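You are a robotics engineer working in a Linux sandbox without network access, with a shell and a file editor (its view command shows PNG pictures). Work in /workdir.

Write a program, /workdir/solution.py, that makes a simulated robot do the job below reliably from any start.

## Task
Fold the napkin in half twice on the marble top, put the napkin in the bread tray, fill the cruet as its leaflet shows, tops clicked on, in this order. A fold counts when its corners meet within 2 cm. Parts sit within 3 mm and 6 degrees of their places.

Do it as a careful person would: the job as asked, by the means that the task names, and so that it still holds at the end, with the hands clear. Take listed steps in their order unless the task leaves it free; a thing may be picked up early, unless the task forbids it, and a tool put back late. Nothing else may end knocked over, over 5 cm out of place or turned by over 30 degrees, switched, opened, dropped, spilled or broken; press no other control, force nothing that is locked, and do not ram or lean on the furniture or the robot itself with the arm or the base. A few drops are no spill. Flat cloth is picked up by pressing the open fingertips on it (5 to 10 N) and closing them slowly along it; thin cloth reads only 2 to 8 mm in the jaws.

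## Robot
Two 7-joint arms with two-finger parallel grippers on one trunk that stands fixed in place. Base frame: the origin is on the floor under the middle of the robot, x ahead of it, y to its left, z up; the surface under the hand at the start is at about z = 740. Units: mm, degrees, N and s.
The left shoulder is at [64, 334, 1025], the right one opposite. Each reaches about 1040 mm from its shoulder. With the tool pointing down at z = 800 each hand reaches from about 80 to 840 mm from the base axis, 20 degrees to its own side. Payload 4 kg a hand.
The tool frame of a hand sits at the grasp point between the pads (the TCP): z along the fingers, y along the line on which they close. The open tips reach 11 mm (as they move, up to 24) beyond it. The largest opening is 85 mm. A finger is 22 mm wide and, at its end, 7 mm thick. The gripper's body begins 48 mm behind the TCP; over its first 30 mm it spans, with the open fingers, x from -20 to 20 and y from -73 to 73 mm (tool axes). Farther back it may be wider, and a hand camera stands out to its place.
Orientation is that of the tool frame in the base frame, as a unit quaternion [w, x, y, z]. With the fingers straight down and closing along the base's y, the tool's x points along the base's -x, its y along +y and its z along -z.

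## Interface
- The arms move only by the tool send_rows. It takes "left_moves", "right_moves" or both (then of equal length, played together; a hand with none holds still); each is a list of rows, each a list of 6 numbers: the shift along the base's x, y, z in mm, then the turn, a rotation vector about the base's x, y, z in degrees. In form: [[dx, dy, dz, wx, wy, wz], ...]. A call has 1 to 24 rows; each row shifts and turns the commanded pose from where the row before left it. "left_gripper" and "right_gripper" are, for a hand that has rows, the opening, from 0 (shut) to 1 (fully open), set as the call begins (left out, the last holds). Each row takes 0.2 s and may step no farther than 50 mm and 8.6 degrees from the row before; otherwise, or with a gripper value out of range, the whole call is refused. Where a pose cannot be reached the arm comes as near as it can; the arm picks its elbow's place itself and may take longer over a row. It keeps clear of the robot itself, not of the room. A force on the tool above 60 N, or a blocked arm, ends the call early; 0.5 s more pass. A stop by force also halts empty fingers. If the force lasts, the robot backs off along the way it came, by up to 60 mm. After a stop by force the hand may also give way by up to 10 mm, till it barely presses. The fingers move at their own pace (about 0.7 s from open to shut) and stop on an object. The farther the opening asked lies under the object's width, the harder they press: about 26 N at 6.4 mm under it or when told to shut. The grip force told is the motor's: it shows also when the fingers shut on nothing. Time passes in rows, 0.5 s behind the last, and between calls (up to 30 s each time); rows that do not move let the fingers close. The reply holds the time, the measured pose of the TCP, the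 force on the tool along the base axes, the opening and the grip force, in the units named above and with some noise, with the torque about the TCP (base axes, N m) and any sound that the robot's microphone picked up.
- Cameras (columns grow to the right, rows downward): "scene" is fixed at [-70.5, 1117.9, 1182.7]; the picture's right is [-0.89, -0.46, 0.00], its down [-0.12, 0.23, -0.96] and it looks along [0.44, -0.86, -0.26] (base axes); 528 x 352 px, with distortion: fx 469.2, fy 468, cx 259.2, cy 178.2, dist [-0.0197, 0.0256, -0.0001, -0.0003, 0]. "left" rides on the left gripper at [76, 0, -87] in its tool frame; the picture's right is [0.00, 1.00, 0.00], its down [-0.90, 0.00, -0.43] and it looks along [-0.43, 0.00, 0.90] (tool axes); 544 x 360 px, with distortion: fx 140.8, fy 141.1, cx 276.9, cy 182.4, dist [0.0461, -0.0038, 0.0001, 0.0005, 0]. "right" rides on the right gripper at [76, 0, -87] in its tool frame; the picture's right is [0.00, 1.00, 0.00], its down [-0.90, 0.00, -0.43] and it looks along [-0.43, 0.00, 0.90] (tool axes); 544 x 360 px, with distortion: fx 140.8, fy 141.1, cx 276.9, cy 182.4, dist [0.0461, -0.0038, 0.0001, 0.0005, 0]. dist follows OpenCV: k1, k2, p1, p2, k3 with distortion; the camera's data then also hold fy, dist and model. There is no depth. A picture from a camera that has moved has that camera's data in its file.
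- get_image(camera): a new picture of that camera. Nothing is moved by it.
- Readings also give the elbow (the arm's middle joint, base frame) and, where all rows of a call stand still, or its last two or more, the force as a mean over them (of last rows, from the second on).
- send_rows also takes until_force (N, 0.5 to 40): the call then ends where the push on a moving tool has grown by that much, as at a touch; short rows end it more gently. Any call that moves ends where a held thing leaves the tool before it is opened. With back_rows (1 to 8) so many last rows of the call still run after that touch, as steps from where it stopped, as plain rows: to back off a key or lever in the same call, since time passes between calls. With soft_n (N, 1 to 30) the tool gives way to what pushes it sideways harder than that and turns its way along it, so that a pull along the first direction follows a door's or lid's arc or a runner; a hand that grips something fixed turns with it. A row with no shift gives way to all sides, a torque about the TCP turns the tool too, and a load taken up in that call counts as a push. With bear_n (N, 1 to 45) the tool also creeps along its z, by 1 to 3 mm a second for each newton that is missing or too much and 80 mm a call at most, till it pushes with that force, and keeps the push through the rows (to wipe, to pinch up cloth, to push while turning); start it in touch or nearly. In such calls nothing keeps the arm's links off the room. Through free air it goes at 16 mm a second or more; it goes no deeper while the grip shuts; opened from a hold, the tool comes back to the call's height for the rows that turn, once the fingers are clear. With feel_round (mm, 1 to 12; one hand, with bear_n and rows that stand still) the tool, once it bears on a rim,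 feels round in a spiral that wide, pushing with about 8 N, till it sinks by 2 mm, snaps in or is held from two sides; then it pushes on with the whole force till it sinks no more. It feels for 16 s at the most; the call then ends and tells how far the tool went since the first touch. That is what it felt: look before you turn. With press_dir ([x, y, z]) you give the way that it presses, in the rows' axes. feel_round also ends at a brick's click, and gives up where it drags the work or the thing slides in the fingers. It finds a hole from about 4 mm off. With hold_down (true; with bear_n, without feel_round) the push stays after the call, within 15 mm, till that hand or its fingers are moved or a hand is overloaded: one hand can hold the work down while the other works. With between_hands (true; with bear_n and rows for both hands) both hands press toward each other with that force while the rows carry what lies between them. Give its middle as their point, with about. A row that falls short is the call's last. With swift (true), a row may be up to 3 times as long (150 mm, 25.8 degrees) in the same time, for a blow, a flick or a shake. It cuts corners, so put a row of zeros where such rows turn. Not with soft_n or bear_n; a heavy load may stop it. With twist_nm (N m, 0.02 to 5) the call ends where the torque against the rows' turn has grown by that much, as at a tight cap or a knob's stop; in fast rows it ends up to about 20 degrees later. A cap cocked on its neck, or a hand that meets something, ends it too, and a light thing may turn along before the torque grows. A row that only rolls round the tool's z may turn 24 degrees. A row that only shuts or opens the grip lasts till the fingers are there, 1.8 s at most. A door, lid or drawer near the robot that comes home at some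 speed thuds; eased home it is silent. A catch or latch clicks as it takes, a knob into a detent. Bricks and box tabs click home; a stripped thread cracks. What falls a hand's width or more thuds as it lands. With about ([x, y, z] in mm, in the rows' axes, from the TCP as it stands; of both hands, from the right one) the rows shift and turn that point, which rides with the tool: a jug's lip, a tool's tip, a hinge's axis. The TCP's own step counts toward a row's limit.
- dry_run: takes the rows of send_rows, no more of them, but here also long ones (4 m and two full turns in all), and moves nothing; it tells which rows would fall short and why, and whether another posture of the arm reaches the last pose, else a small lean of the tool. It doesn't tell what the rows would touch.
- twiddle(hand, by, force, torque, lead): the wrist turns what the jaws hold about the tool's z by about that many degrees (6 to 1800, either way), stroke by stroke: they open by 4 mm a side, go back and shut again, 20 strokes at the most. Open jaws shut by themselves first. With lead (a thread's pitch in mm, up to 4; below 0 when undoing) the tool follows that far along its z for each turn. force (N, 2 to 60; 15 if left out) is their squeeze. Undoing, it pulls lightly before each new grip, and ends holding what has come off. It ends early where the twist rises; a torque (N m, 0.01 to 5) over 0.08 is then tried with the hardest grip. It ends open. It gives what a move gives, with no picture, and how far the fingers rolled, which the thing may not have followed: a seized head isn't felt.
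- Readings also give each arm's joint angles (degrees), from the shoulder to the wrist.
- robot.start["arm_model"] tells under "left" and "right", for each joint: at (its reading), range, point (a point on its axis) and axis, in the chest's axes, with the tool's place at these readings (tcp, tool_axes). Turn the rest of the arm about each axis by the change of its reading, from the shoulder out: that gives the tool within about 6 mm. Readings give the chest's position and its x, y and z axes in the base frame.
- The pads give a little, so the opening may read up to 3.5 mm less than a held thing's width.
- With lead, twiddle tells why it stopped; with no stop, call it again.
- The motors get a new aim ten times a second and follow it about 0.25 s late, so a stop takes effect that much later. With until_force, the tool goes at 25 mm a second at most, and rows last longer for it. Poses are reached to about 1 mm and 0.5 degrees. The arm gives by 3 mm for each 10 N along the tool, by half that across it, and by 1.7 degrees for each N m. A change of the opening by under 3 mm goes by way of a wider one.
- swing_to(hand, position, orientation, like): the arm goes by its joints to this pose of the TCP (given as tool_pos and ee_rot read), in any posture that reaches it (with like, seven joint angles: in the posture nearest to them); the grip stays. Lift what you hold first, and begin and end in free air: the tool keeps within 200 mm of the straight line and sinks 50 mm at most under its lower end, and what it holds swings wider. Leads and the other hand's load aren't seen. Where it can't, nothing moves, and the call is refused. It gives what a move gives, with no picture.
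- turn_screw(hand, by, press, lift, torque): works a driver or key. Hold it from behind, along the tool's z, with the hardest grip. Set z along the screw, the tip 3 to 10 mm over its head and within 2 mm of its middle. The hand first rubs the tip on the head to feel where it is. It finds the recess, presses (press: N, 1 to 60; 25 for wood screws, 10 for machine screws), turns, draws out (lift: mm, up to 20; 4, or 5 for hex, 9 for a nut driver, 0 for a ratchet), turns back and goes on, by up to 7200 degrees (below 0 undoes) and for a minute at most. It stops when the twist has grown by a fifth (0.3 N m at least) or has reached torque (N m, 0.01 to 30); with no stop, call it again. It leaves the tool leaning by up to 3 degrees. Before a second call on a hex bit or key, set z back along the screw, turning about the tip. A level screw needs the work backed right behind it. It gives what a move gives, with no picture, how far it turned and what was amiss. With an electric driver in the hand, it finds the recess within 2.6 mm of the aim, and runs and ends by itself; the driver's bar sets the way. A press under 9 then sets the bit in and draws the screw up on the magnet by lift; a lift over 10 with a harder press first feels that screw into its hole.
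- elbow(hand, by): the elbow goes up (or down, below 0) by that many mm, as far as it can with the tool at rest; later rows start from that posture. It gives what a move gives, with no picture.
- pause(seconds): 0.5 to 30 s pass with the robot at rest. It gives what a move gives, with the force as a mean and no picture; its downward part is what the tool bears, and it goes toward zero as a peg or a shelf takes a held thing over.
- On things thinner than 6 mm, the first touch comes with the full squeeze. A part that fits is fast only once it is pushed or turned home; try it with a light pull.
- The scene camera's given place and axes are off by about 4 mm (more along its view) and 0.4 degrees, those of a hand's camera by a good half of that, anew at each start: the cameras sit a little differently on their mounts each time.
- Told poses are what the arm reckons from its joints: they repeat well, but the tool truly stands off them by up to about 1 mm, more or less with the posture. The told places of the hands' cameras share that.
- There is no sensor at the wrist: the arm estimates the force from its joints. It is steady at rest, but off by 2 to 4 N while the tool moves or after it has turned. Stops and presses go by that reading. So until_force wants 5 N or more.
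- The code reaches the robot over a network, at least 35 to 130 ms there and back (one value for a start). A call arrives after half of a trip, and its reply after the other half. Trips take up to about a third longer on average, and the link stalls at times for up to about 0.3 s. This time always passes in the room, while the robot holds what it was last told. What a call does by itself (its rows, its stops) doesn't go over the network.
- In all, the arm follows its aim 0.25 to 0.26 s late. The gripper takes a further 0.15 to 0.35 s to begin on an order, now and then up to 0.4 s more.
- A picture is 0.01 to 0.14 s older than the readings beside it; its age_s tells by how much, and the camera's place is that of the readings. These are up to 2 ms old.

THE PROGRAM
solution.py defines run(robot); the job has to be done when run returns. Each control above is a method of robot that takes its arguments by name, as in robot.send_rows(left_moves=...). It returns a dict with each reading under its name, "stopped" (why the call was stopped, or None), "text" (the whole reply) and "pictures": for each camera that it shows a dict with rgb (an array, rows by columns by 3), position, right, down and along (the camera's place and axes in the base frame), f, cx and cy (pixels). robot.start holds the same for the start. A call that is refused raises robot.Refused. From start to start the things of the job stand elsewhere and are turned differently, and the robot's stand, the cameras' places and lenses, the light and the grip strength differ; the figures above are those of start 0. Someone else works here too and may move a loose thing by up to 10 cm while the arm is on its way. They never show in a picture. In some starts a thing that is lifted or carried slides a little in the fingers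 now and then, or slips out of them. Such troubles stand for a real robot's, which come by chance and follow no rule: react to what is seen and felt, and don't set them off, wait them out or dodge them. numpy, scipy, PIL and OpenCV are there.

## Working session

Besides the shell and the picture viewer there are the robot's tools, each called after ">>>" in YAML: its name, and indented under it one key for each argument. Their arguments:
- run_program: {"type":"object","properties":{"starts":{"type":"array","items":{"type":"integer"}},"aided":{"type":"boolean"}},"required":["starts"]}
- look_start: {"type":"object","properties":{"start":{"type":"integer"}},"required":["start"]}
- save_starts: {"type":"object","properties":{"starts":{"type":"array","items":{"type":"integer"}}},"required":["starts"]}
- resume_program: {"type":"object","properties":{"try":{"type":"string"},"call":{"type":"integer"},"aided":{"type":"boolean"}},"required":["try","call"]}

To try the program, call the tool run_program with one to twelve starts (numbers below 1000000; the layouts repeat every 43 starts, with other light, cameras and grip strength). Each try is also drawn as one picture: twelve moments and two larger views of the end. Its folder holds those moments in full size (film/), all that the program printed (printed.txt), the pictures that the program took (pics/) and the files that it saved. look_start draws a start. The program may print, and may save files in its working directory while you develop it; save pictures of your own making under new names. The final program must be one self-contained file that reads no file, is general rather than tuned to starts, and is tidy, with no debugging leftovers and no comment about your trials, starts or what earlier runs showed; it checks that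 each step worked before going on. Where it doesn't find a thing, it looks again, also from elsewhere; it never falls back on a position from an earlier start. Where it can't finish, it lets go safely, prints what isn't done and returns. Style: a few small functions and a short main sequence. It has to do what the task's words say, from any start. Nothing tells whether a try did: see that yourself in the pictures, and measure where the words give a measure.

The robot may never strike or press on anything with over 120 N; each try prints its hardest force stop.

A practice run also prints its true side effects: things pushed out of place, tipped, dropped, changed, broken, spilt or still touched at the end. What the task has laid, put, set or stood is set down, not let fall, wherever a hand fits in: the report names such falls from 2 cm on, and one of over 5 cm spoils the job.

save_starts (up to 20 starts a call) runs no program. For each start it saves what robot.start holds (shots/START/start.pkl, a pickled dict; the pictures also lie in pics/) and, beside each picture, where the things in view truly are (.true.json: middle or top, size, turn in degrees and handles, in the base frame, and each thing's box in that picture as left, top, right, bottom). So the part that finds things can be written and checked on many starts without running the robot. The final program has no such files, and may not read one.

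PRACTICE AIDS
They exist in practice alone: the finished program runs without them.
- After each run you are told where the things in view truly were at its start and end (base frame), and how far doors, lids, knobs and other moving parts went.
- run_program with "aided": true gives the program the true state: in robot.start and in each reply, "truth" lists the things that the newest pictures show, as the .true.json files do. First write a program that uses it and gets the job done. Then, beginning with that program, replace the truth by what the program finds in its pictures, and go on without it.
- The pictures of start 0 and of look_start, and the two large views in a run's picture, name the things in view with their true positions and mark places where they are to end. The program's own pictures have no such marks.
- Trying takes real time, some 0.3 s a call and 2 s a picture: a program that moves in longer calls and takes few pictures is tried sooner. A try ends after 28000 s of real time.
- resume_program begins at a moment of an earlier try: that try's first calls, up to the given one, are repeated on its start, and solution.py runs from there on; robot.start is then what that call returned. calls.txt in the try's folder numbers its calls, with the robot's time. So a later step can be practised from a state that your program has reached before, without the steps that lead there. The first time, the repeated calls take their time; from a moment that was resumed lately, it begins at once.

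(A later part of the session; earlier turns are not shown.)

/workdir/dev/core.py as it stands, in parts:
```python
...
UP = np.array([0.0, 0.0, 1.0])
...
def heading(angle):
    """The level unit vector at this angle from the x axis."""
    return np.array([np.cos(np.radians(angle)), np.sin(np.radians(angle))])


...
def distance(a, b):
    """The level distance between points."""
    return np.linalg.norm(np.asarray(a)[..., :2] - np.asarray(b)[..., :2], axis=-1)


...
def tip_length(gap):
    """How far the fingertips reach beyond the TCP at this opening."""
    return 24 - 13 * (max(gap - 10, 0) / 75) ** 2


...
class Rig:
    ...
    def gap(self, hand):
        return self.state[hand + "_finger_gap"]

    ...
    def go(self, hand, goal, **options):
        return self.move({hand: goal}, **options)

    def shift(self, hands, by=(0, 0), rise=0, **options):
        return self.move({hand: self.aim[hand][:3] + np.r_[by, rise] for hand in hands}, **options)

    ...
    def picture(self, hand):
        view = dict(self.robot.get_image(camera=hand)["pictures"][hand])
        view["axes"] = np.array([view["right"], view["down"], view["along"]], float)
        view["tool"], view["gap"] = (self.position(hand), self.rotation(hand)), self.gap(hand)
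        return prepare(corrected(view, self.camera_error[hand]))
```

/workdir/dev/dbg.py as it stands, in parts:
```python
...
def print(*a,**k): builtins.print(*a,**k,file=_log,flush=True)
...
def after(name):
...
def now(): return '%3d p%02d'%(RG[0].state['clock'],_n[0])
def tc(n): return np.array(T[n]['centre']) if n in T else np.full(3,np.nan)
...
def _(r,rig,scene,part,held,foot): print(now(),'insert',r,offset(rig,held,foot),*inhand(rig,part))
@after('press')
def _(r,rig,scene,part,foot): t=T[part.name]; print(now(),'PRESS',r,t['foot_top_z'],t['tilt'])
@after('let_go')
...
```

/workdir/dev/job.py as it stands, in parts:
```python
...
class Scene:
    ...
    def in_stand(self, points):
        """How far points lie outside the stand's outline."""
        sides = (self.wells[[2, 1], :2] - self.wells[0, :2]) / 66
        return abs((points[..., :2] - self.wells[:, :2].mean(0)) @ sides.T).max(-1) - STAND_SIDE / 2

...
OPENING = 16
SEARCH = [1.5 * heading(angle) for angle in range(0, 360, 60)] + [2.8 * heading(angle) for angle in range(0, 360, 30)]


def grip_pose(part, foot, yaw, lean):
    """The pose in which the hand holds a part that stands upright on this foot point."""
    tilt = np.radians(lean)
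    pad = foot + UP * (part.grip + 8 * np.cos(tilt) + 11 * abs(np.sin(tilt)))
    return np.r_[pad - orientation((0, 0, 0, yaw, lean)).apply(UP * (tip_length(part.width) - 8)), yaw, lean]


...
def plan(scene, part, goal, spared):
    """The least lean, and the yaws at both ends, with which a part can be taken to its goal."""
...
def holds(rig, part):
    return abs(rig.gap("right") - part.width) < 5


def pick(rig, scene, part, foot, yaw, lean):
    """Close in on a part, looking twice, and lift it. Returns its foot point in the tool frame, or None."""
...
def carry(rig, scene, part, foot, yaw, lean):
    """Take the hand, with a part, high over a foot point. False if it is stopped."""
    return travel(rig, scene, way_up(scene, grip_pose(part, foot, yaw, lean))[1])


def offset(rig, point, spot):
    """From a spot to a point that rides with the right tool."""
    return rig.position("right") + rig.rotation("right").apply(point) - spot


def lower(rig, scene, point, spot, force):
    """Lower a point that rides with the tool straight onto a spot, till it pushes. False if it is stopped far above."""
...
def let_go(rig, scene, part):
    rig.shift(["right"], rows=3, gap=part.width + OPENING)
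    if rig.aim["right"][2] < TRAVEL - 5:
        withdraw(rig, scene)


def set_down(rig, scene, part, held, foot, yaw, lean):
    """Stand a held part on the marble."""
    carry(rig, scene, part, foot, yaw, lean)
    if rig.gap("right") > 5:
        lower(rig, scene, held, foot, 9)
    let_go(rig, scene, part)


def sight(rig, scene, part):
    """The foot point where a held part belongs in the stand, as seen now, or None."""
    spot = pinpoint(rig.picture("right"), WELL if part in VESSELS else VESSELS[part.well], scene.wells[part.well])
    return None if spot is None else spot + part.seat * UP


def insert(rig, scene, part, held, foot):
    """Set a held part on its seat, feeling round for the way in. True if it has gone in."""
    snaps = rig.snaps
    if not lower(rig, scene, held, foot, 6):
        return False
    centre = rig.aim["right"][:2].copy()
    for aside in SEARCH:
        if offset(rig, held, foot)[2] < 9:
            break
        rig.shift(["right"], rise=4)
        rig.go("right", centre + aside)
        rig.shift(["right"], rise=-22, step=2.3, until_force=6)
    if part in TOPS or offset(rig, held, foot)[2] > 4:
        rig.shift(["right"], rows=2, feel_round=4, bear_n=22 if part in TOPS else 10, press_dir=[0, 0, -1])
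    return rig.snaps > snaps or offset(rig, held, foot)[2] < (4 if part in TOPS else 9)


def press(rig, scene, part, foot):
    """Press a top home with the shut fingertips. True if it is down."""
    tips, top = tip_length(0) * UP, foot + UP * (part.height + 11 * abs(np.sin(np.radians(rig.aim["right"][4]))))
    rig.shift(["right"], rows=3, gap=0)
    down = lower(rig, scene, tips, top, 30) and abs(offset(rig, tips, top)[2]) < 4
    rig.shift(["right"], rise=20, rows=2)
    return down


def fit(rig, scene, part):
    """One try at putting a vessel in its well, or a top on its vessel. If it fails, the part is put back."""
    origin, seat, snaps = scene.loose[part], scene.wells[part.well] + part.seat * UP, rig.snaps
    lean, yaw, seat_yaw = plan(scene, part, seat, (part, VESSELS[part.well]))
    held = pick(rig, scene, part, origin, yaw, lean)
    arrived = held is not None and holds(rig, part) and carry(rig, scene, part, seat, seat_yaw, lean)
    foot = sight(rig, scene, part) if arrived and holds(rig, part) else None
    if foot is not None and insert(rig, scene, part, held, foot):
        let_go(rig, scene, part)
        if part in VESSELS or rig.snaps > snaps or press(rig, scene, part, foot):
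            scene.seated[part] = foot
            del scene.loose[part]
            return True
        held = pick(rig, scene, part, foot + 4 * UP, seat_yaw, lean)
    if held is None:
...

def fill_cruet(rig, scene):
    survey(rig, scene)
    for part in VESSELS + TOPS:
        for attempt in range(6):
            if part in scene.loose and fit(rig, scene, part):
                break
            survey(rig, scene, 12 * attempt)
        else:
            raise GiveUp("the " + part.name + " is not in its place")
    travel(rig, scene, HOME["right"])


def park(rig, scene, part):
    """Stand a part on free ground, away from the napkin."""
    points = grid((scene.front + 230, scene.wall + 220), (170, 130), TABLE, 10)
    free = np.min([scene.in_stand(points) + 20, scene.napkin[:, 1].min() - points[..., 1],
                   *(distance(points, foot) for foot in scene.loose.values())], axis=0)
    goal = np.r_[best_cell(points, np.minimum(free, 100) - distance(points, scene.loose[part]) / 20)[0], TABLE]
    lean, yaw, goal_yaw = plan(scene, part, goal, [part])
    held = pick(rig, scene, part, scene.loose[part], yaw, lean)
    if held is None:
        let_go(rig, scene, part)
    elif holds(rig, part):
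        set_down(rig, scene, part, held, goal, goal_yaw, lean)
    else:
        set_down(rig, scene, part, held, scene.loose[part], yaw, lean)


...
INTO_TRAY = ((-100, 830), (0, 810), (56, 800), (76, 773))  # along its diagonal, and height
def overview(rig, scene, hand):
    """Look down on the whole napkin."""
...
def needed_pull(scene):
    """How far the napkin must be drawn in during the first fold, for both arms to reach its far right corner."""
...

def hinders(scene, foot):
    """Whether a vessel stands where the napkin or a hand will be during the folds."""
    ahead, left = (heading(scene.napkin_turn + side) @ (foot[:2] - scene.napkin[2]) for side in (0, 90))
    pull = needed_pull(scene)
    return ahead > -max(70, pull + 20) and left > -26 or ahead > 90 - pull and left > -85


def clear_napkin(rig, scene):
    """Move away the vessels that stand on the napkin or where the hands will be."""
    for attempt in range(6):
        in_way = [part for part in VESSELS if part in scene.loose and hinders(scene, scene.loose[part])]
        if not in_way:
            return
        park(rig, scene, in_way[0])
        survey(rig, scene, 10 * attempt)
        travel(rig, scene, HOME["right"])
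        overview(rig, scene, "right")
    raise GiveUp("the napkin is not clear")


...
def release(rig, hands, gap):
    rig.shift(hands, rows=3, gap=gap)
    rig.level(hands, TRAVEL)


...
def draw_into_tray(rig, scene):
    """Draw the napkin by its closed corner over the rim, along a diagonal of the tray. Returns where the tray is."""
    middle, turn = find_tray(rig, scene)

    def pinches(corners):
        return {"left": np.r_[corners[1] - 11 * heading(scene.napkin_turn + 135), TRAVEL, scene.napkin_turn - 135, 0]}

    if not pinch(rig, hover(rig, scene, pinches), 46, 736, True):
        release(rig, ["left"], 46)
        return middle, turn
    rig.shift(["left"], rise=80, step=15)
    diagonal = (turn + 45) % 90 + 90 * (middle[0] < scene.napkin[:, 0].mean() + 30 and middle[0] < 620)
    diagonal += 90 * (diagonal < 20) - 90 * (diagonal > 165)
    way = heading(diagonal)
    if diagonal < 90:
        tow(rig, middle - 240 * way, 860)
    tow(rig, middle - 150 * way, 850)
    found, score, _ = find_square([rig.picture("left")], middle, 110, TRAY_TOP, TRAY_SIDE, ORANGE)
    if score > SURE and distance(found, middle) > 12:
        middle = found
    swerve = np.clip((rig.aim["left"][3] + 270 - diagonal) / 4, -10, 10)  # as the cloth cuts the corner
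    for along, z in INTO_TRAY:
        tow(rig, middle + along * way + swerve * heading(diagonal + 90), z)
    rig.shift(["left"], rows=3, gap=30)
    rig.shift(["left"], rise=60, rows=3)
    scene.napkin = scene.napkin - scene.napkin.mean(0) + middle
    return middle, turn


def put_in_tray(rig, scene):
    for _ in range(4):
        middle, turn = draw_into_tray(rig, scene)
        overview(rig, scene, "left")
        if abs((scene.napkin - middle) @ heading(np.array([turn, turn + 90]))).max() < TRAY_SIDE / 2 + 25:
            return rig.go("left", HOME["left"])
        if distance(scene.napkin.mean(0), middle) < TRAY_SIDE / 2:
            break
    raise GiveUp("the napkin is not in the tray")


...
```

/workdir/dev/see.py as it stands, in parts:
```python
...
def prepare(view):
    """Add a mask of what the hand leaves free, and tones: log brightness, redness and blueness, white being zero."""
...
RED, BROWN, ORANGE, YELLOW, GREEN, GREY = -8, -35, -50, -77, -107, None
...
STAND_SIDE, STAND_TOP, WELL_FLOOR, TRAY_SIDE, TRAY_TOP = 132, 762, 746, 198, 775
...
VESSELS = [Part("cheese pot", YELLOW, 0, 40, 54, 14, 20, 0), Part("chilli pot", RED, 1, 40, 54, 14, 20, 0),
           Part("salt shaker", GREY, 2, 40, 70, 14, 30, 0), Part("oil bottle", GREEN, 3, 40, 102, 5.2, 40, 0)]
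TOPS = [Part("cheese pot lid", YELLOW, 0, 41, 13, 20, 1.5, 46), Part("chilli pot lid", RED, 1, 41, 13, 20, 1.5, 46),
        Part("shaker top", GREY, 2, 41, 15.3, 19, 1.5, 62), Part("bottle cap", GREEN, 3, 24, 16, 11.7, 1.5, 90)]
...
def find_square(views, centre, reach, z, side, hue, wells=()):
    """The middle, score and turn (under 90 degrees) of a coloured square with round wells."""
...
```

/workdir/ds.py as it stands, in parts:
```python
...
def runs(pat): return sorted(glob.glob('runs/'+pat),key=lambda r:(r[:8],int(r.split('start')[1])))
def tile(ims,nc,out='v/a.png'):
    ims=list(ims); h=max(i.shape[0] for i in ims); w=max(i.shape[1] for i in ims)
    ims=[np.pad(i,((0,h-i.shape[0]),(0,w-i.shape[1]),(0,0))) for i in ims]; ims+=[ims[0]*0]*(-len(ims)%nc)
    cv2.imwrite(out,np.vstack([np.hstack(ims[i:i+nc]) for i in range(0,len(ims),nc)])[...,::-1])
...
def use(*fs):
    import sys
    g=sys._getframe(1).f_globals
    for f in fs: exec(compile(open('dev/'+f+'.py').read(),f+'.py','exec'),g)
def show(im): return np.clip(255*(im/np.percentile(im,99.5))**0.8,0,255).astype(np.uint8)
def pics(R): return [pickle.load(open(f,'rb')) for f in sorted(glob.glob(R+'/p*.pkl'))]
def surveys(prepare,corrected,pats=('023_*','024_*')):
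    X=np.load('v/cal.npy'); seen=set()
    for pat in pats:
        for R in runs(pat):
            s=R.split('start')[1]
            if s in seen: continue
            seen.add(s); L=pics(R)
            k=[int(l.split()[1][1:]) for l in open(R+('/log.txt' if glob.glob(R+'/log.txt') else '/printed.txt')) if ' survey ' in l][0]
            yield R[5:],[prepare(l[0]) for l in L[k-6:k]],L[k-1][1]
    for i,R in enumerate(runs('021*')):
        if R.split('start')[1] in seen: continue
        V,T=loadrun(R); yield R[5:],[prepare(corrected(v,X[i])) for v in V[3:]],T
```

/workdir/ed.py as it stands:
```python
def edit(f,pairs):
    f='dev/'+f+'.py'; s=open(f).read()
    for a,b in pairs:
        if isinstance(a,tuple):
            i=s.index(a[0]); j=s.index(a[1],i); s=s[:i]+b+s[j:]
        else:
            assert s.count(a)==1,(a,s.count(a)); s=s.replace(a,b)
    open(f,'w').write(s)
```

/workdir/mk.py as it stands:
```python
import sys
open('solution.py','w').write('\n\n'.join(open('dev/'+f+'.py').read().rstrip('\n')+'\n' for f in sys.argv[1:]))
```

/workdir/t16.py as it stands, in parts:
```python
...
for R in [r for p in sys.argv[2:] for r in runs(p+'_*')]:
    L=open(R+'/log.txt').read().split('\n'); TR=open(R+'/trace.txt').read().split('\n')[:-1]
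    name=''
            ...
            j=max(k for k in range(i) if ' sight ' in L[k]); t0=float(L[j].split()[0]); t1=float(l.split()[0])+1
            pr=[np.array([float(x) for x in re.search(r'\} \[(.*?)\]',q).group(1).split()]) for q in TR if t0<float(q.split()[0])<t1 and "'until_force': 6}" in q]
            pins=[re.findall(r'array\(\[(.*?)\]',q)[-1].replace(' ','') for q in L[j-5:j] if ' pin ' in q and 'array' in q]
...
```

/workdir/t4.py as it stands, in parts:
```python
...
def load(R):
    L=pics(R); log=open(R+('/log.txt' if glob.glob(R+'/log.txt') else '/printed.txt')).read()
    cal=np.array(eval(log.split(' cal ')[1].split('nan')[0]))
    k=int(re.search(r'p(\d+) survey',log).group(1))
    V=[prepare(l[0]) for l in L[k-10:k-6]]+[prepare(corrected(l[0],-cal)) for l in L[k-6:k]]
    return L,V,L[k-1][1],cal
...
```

```bash
cd /workdir && cat > t17.py <<'E'
import re,sys
from ds import *
for R in [r for p in sys.argv[1:] for r in runs(p+'_*')]:
    L=open(R+'/log.txt').read().split('\n'); name=''; o=[]
    for i,l in enumerate(L):
        if ' plan ' in l: name=l.split('plan ')[1]
        if ' insert ' in l and ('lid' in name or 'top' in name):
            j=max(k for k in range(i) if ' lower ' in L[k]); z=float(re.search(r'\[(.*?)\]',L[j]).group(1).split()[2])
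            w=[re.search(r'\[.*\]',q).group(0).replace(' ','') for q in L[j:i] if 'tool went' in q]
            o.append('%.1f%s%s%s'%(z,w[0] if w else '','S' if any('snap' in q for q in L[j:i]) else '-','' if 'True' in l else 'FAIL'))
    print(R[6:].replace('_start',' '),*o)
E
python3 t17.py 035 041 045
```

```text
35 7 0.8[-0.5,0.9,-0.9]S 8.5[0.8,3.6,-0.7]-FAIL 8.2[-1.4,-2.1,-8.1]S -0.3[-2.6,-0.5,-1.5]-
35 11 1.4[1.8,0.0,-1.0]S 7.9[-1.2,1.5,-1.4]S -0.0[2.1,-1.1,-1.1]-
35 18 1.5[0.4,0.8,-1.0]S 1.4[0.5,-2.7,0.4]- 7.2[0.9,-2.3,-1.8]-FAIL 0.0[0.2,-2.0,-1.2]-
35 19 1.8[0.5,3.0,-2.0]S 1.1[3.0,-4.5,-1.8]S 7.2[-0.1,0.9,-11.9]S
35 26 4.1[-0.8,0.7,-6.5]S 8.1[-0.2,2.1,-5.1]S 0.1[-1.9,1.2,-2.1]-
35 27 7.8[-2.2,-3.2,-7.6]S 7.7[0.8,0.6,-7.8]S -0.2[-3.1,-1.8,-1.1]-
35 38 7.5[-0.7,1.5,-7.2]S 0.1[-0.1,-0.2,-0.5]- 0.0[-0.2,-3.0,-2.0]-
35 41 2.1[2.2,2.0,-0.9]S 9.1[-2.5,0.1,-0.1]- 8.1[-0.2,-1.0,-0.8]S
41 20 1.2[3.5,1.8,-1.0]S 8.2[-0.9,-1.7,-7.7]S 7.6[2.1,-1.5,-5.3]- 8.1[-0.2,-0.5,-0.7]-FAIL
41 22 1.6[-2.5,2.1,-1.2]S 7.9[2.3,-0.8,-12.7]S 7.2[1.3,0.3,-40.9]S
41 24 8.3[1.4,1.8,-3.6]S 8.4[1.6,2.5,-18.3]S 7.3[-0.6,-0.5,-13.4]S
41 28 2.3[1.6,0.6,-1.1]S 8.9[1.7,3.5,-2.0]-FAIL 8.2[-2.9,0.1,-8.3]S 8.3[0.7,0.1,-1.3]S
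41 29 8.6[-3.1,-0.3,-7.7]S 1.1[-0.8,2.9,-0.4]S 7.7[0.3,2.1,-8.0]S
41 30 1.6[-0.8,-2.1,-0.5]- 1.6[0.5,1.8,-5.8]S 6.9[0.9,0.5,-37.3]S
41 31 7.7[0.9,2.2,-0.9]S 7.8[-0.8,-1.4,-8.1]S 8.4[0.6,-0.1,-0.8]S
41 32 7.6[1.3,-2.0,-30.6]S 7.7[0.5,0.0,-9.1]S 7.1[-0.9,-1.7,-8.6]S
45 20 1.2[0.8,0.3,-1.1]S 7.9[-0.5,1.1,-0.8]S 8.1[5.0,1.9,-8.6]S
45 76
45 77 8.5[0.2,2.6,-9.9]S 8.2[-1.2,-2.2,-11.9]S 0.4[3.0,2.0,-2.9]-
45 78 8.0[1.7,2.0,-3.9]S 0.9[-0.8,-0.6,-0.7]- 0.6[4.4,2.4,-0.8]-
45 79 8.0[-2.8,-2.6,-10.2]S 7.7[-1.5,-0.1,-0.8]- 0.3[2.1,-1.3,-4.5]-
45 83
45 85 1.4[-0.6,-2.1,-5.1]S 9.2[6.4,-0.5,-3.4]-FAIL 1.5[2.5,1.8,-3.2]S 7.7[-0.3,0.6,-3.3]S
45 161 8.0[-1.8,-1.4,-7.8]S 1.4[0.4,1.0,-1.3]S -0.3[0.6,-2.8,-1.5]-
```

```bash
cd /workdir && cat > t18.py <<'E'
import re,sys
from ds import *
Z=[]
for R in [r for p in sys.argv[1:] for r in runs(p+'_*')]:
    L=open(R+'/log.txt').read().split('\n'); name=''; o=[]; TR=open(R+'/trace.txt').read().split('\n')[:-1]
    for i,l in enumerate(L):
        if ' plan ' in l: name=l.split('plan ')[1]
        if ' insert ' in l and not ('lid' in name or 'top' in name or 'cap' in name):
            j=max(k for k in range(i) if ' lower ' in L[k]); z=float(re.search(r'\[(.*?)\]',L[j]).group(1).split()[2]); z2=float(re.search(r'\[(.*?)\]',l).group(1).split()[2])
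            w=[re.search(r'\[.*\]',q).group(0).replace(' ','') for q in L[j:i] if 'tool went' in q]
            n=sum(float(L[j].split()[0])+.5<float(q.split()[0])<float(l.split()[0])+1 and "'until_force': 6}" in q for q in TR)
            Z.append(z2)
            if z>3 or w: print(R[6:],name[:12],z,z2,n,w)
print(len(Z),min(Z),max(Z))
E
python3 t18.py 034 035 041 045
```

```text
35_start19 cheese pot ( 4.8 4.6 0 ['[-0.4,-0.7,0.0]']
109 -1.1 4.6
```

```bash
cd /workdir && python3 - <<'E'
from ed import *
edit('job',[
(('SEARCH = [','\n\n\ndef grip_pose'),'SEARCH = [0.58 * count ** 0.5 * heading(137.5 * count) for count in range(2, 30)]  # an even spiral'),
(('def insert(','def fill_cruet'),'''def insert(rig, scene, part, held, foot):
    """Set a held part on its seat, tapping round for the way in. True if it has gone in."""
    if not lower(rig, scene, held, foot, 6):
        return False
    centre = rig.aim["right"][:2].copy()
    for aside in SEARCH:
        if offset(rig, held, foot)[2] < (5 if part in TOPS else 9):
            return True
        rig.shift(["right"], rise=4)
        rig.go("right", centre + aside)
        rig.shift(["right"], rise=-22, step=2.3, until_force=6)
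    return False


def click(rig, scene, part, foot, snaps):
    """Push a top home and let it go; till it snaps, press it with the shut fingertips. True if it has snapped."""
    for force in (15, 25):
        if rig.snaps == snaps:
            rig.shift(["right"], rise=-3 - 0.4 * force, step=1.5, until_force=force)
    let_go(rig, scene, part)
    tips = np.array([-11 * np.sign(round(rig.aim["right"][4] / 8)), 0, tip_length(0)])
    for force in (28, 38):
        if rig.snaps == snaps:
            rig.shift(["right"], rows=3, gap=0)
            lower(rig, scene, tips, foot + part.height * UP, force)
            rig.shift(["right"], rise=20, rows=2)
    return rig.snaps > snaps


def fit(rig, scene, part):
    """One try at putting a vessel in its well, or a top on its vessel. If it fails, the part is put back."""
    origin, seat = scene.loose[part], scene.wells[part.well] + part.seat * UP
    lean, yaw, seat_yaw = plan(scene, part, seat, (part, VESSELS[part.well]))
    held = pick(rig, scene, part, origin, yaw, lean)
    arrived = held is not None and holds(rig, part) and carry(rig, scene, part, seat, seat_yaw, lean)
    foot, snaps = sight(rig, scene, part) if arrived and holds(rig, part) else None, rig.snaps
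    if foot is not None and insert(rig, scene, part, held, foot):
        if part in VESSELS:
            let_go(rig, scene, part)
        if part in VESSELS or click(rig, scene, part, foot, snaps):
            scene.seated[part] = foot
            del scene.loose[part]
            return True
        held = pick(rig, scene, part, foot + 2 * UP, seat_yaw, lean)
    if held is None:
        let_go(rig, scene, part)
    else:
        set_down(rig, scene, part, held, origin, yaw, lean)
    return False


'''),
('''    free = np.min([scene.in_stand(points) + 20, scene.napkin[:, 1].min() - points[..., 1],
''','''    free = np.min([scene.in_stand(points) + 20, clearance(scene, points) + 45,
'''),
(('def hinders(','def clear_napkin'),'''def clearance(scene, feet):
    """How far vessels on these feet stand from where the napkin and the hands will be during the folds."""
    ahead, left = ((feet[..., :2] - scene.napkin[2]) @ heading(scene.napkin_turn + side) for side in (0, 90))
    pull = needed_pull(scene)
    return -np.maximum(np.minimum(ahead + max(70, pull + 20), left + 26), np.minimum(ahead + pull - 90, left + 85))


'''),
('hinders(scene, scene.loose[part])]','clearance(scene, scene.loose[part]) < 0]'),
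(('    found, score, _ = find_square([rig.picture("left")], middle, 110','    for along, z in INTO_TRAY'),
'''    swerve = np.clip((rig.aim["left"][3] + 270 - diagonal) / 4, 0, 10)  # as the cloth cuts the corner
'''),
])
s=open('dev/dbg.py').read()
s=s.replace('''@after('press')
def _(r,rig,scene,part,foot): t=T[part.name]; print(now(),'PRESS',r,t['foot_top_z'],t['tilt'])''','''@after('click')
def _(r,rig,scene,part,foot,snaps): t=T[part.name]; print(now(),'PRESS' if rig.gap('right')<5 else 'click',r,t['foot_top_z'],t['tilt'])''')
s+='''
@after('tow')
def _(r,rig,spot,z):
    if z in (830,810): find_square([rig.picture('left')],tc('bread tray')[:2]+[30,-40],110,TRAY_TOP,TRAY_SIDE,ORANGE)
'''
open('dev/dbg.py','w').write(s)
E
cat > t19.py <<'E'
from ds import *
use('see')
for R in runs('035_*')+runs('041_*')+runs('045_*'):
    k=[int(l.split()[1][1:]) for l in open(R+'/log.txt') if ' TRAY ' in l]
    if not k: continue
    v,T,h,c=pickle.load(open(R+'/p%03d.pkl'%(k[-1]+1),'rb')); m=np.array(T['bread tray']['centre'][:2])
    f,s,t=find_square([prepare(v)],m+[30,-40],110,TRAY_TOP,TRAY_SIDE,ORANGE); print('%.2f/%d'%(s,distance(f,m)),end=' ')
E
python3 t19.py
```

```text
0.25/2 0.22/2 0.22/2 0.27/2 0.29/2 0.22/0 0.26/2 0.21/2 0.28/2 0.26/0 0.18/0 0.23/2 0.26/2 0.24/2 0.27/2 0.22/2 0.27/2 0.29/2 0.27/2 0.25/2 0.26/2 0.24/2 0.28/0 
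```

```bash
cd /workdir && python3 - <<'E'
from ed import *
edit('job',[
('''        middle, turn = draw_into_tray(rig, scene)
        overview(rig, scene, "left")
''','''        spot = draw_into_tray(rig, scene)
        middle, _, turn = find_square([overview(rig, scene, "left")], spot, 110, TRAY_TOP, TRAY_SIDE, ORANGE)
'''),
('''        release(rig, ["left"], 46)
        return middle, turn
''','''        release(rig, ["left"], 46)
        return middle
'''),
('''scene.napkin.mean(0) + middle
    return middle, turn
''','''scene.napkin.mean(0) + middle
    return middle
'''),
('Returns where the tray is."""','Returns where the tray was."""'),
])
E
python3 mk.py core see job dbg
python3 - <<'E'
from ds import *
L=pics('runs/045_start76')
tile([show(l[0]['rgb'][:300,70:470]) for l in L[44:50]],3); print(L[49][1]['salt shaker'])
E
```

```text
{'name': 'salt shaker', 'centre': [493.0, -411.0, 760.0], 'size': [40.0, 40.0, 70.0], 'yaw': 46.0, 'tilt': 90, 'foot_top_z': [733.0, 787.0]}
```

View /workdir/v/a.png

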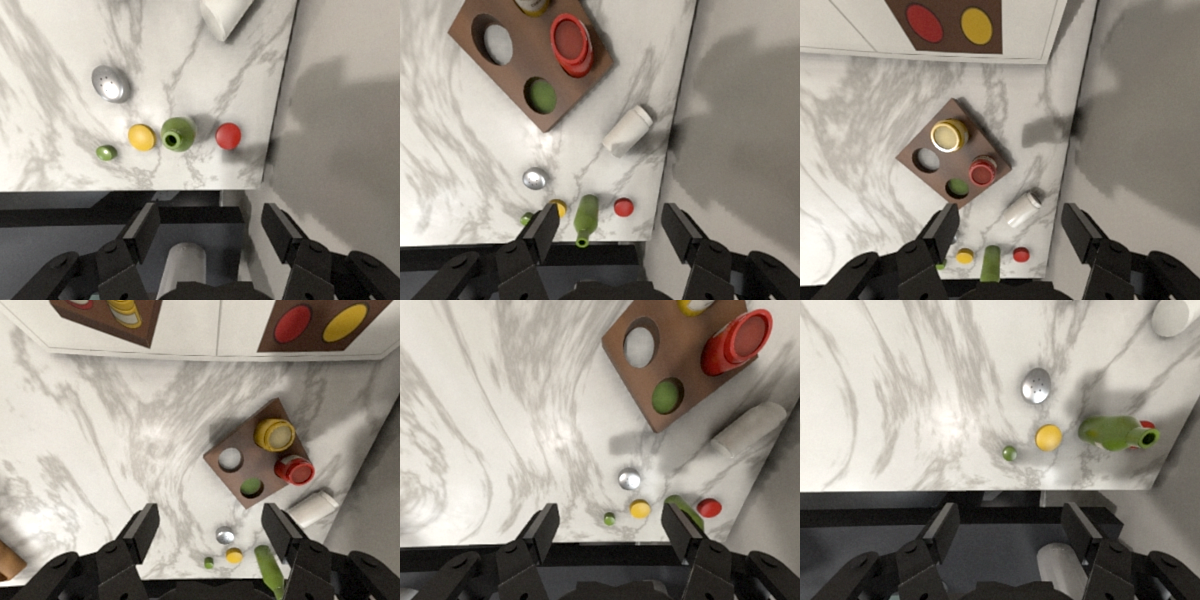

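```bash
cd /workdir && awk '$1>287 && $1<296' runs/045_start76/trace.txt | sed 's/E \[.*\] g/g/' | cut -c1-220; cat > t20.py <<'E'
import re,sys
from ds import *
n=0;runs_=0
for R in runs('0[2-9]*'):
    if not glob.glob(R+'/log.txt'): continue
    L=open(R+'/log.txt').read().split('\n'); name=''; h=None; k=0
    for l in L:
        if ' plan ' in l: name=l.split('plan ')[1].split('(')[0]; h=None
        m=re.search(r' pick \[(.*?)\] ([\d.]+) true \[(.*?)\] (\d+)',l)
        if m:
            n+=1; k+=1; h=np.array(m.group(1).split(),float); t=np.array(m.group(3).split(),float)
            if abs(h-t).max()>4 or int(m.group(4))>3: print(R[5:],name,l[:90])
        m=re.search(r' (sight|lower).* true \[(.*?)\] (\d+)',l)
        if m and h is not None and ' 30 ' not in l:
            u=np.array(m.group(2).split(),float)
            if abs(u-t).max()>3.5 or int(m.group(3))>3: print(R[5:],name,'was',t,l[:100]); h=None
        if 'leaves' in l or 'left the' in l or 'thud' in l: print(R[5:],name,l[:140])
    runs_+=k>3
print(n,runs_)
E
python3 t20.py
```

```text
287.6 send_ r 11 {'until_force': 12} [ 434.  -351.6  792.3] [-152.    0.] F [ 0.1 -0.8  0.1] g 55.7 
289.6 send_ r 4 {'right_gripper': 0.0} [ 433.9 -351.6  792. ] [-152.    0.] F [ 1.1 -0.8 -0.7] g 39.5 
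291.0 send_ r 4 {} [ 434.3 -352.   860.2] [-152.    0.] F [-0.9  0.3 -2.2] g 39.5 
292.4 send_ r 4 {} [ 433.7 -351.9  936. ] [-152.    0.] F [ 0.1 -0.7 -2.3] g 0.0 
294.4 send_ r 3 {'right_gripper': 0.6588235294117647} [ 433.8 -351.8  935.6] [-152.    0.] F [ 0.2 -0.9 -2.7] g 56.4 
025_start15 chilli pot lid  was [ 0.6  0.6 24.4] 464 p62 lower True 6 [ 0.2 -0.1  3.4] [0.1, -0.6, 0.5] true [ 0.6  0.  23.9] 13
029_start11    #STOP 62.6 in row 4 (right hand): the held thing left the tool; the commanded pose is now the measured one [661.4, 23.1, 766.2]
034_start8 cheese pot lid    #STOP 355.1 in row 7 (right hand): the held thing left the tool; the commanded pose is now the measured one [581.0, -237.8, 935.4]
034_start8 cheese pot lid    #TXT 355.1 heard: thud
034_start10 chilli pot lid  was [ 2.5 -0.4 26.6] 372 p54 lower True 6 [ 0.4 -0.3  6.4] [-1.2, 0.7, 1.6] true [ 2.4 -0.1 26.5] 6
034_start15 cheese pot lid  was [ 1.9 -0.1 24.3] 400 p61 lower True 6 [1.  0.5 2.7] [-1.3, -0.4, 2.9] true [ 2.1  0.6 24.5] 5
034_start19 cheese pot    #TXT 271.6 heard: thud
035_start7 shaker top    #STOP 500.0 in row 7 (right hand): the held thing left the tool; the commanded pose is now the measured one [488.7, -328.2, 934.0]
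035_start7 shaker top    #TXT 500.0 heard: thud
035_start19 cheese pot  was [12.9  1.1 43.4] 294 p49 lower True 6 [ 0.5 -0.2  4.8] [-1.3, 2.4, 0.5] true [15.3  0.9 47.2] 0
035_start19 cheese pot lid  was [ 1.4  0.5 23.1] 428 p61 lower True 6 [0.4 0.  1.8] [-1.0, -0.6, 1.6] true [ 1.2 -0.6 22.5] 4
035_start26 cheese pot lid  was [ 4.4 -0.2 26.3] 440 p68 lower True 6 [ 0.2 -0.5  4.1] [1.2, -0.7, -1.1] true [ 3.6 -0.3 22.8] 4
035_start41 oil bottle  127 p25 pick [ 0.3 -0.  62.2] 18.0 true [  2.8  -1.2 119.6] 1
035_start41 shaker top  was [ 1.5 -0.4 22.4] 594 p84 lower True 6 [ 0.6 -0.   8.1] [1.5, -0.4, -0.6] true [ 2.4 -0.  22.4] 4
041_start20 shaker top  479 p66 pick [ 2.9 -0.  24.9] 40.8 true [-2.7 -0.1 26.8] 0
041_start20 shaker top  532 p69 pick [ 2.5  0.  23.2] 40.8 true [-5.9  0.1 26.1] 30
041_start20 shaker top  was [-5.9  0.1 26.1] 541 p69 lower True 9 [ 0.3 -0.1  8.9] [-0.5, 0.1, 1.3] true [-6.5  0.1 26.5] 27
041_start20 shaker top  577 p77 pick [ 2.8 -0.  25.2] 40.8 true [-3.8  0.4 27.8] 0
041_start32 shaker top  was [ 2.   0.5 24.3] 434 p57 lower True 6 [0.6 0.5 7.1] [0.7, -1.5, -0.1] true [ 1.9  0.3 23.2] 4
045_start76 salt shaker  292 p44 pick [ 0.1  0.  52.3] 0.0 true [ 24.7  81.8 207.9] 86
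045_start78 cheese pot lid  was [-2.6  0.5 24.3] 364 p52 lower True 6 [ 0.1 -0.2  8. ] [1.6, -0.3, 1.8] true [-2.7  0.5 23.7] 4
045_start83 chilli pot  was [-3.9  1.  40.8] 240 p42 lower True 9 [-0.5  0.6  5.7] [0.0, -1.1, -0.8] true [-3.8  1.1 46.2] 0
045_start85 chilli pot lid  was [-1.8  0.2 22.4] 530 p80 lower True 9 [0.6 0.  1.1] [0.7, 0.5, 1.4] true [-1.2 -0.3 20.5] 5
315 34
```

```bash
cd /workdir; grep -c "def click" dev/job.py solution.py; python3 -m py_compile solution.py && echo ok; grep -B6 -A7 thud runs/034_start19/log.txt | cut -c1-130; grep -A6 thud runs/034_start8/log.txt | cut -c1-130; python3 - <<'E'
from ds import *
print(pics('runs/034_start19')[-1][1]['cheese pot'])
E
awk '$1>262 && $1<274' runs/034_start19/trace.txt | sed 's/E \[.*\] g/g/' | cut -c1-150
```

```text
dev/job.py:1
solution.py:1
ok
249 p46 survey ['0.5', '1.5', '1.1', '2.5', '1.1', '1.6', '1.6', '1.8'] stand 2.0
249 p46 plan cheese pot (-15, -138, -140) room 1 16
     pin cheese pot 0.33 (array([-1.6, -1. ]), array([-2.1, -1. ]))
     pin cheese pot 0.53 (array([ 0.6, -0.4]), array([-1.5, -1.3]))
  #STOP 270.0 in row 4 (right hand): the arm was blocked (hand on something outside); the commanded pose is now the measured one [
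270 p48 pick None 39.6 true [11.5  2.2 43. ] 5
  #TXT 271.6 heard: thud
273 p48 LEFT cheese pot [489.0, -448.0, 760.0] [734.0, 786.0] 90
273 p48 FIT cheese pot False
287 p54 survey ['cheese pot', '1.5', '1.1', '0.5', '1.1', '1.6', '1.6', '1.8'] stand 2.0
303 p60 survey ['cheese pot', '1.5', '1.1', '2.0', '1.1', '1.6', '1.6', '1.8'] stand 2.0
318 p66 survey ['cheese pot', '1.5', '1.1', '2.0', '1.1', '1.6', '1.6', '1.8'] stand 2.0
333 p72 survey ['cheese pot', '1.5', '1.1', '2.0', '1.1', '1.6', '1.6', '3.2'] stand 2.0
348 p78 survey ['cheese pot', '1.5', '1.1', '2.0', '1.1', '1.6', '2.5', '3.2'] stand 2.0
  #TXT 355.1 heard: thud
359 p51 LEFT cheese pot lid [591.0, -211.0, 747.0] [740.0, 754.0] 0
359 p51 FIT cheese pot lid False
372 p57 survey ['1.1', '1.4', '1.1', '1.1'] stand 0.7
372 p57 plan cheese pot lid (0, -151, -143) room 54 16
     pin cheese pot lid 0.70 (array([ 0.5, -0.7]), array([-0. ,  0.3]))
     pin cheese pot lid 0.73 (array([ 0.8, -0.3]), array([ 0.8, -0. ]))
{'name': 'cheese pot', 'centre': [489.0, -448.0, 760.0], 'size': [40.0, 40.0, 54.0], 'yaw': 46.0, 'tilt': 90, 'foot_top_z': [734.0, 786.0]}
262.3 send_ r 1 {} [ 455.  -426.8  830.2] [-138.  -15.] F [-0.5 -0.1 -0.3] g 56.5 
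264.9 send_ r 10 {'until_force': 12} [ 455.3 -426.   783.9] [-138.  -15.] F [-0.1 -0.5  0.6] g 56.5 
266.7 send_ r 4 {'right_gripper': 0.0} [ 455.2 -426.3  784.1] [-138.  -15.] F [-0.2 -0.1  0.7] g 39.6 
268.1 send_ r 4 {} [ 454.9 -425.9  859.9] [-138.  -15.] F [ 1.6 -0.3 -2.4] g 39.6 
270.0 send_ r 4 {} [ 453.7 -413.3  871.5] [-138.  -15.] F [ 0.6  0.7 -3.5] g 39.6 stopped in row 4 (right hand): the arm was blocked (hand on somethin
271.6 send_ r 3 {'right_gripper': 0.6588235294117647} [ 453.  -414.1  871. ] [-139.9  -14.5] F [ 2.9  0.  -3.4] g 56.9 
272.4 send_ r 1 {} [ 453.  -414.1  871. ] [-139.9  -14.5] F [ 3.  -0.3 -3.2] g 56.9 
273.6 send_ r 3 {} [ 479.7 -392.5  949.6] [-139.9  -14.5] F [-1.9 -0.5  8.5] g 56.9 
```

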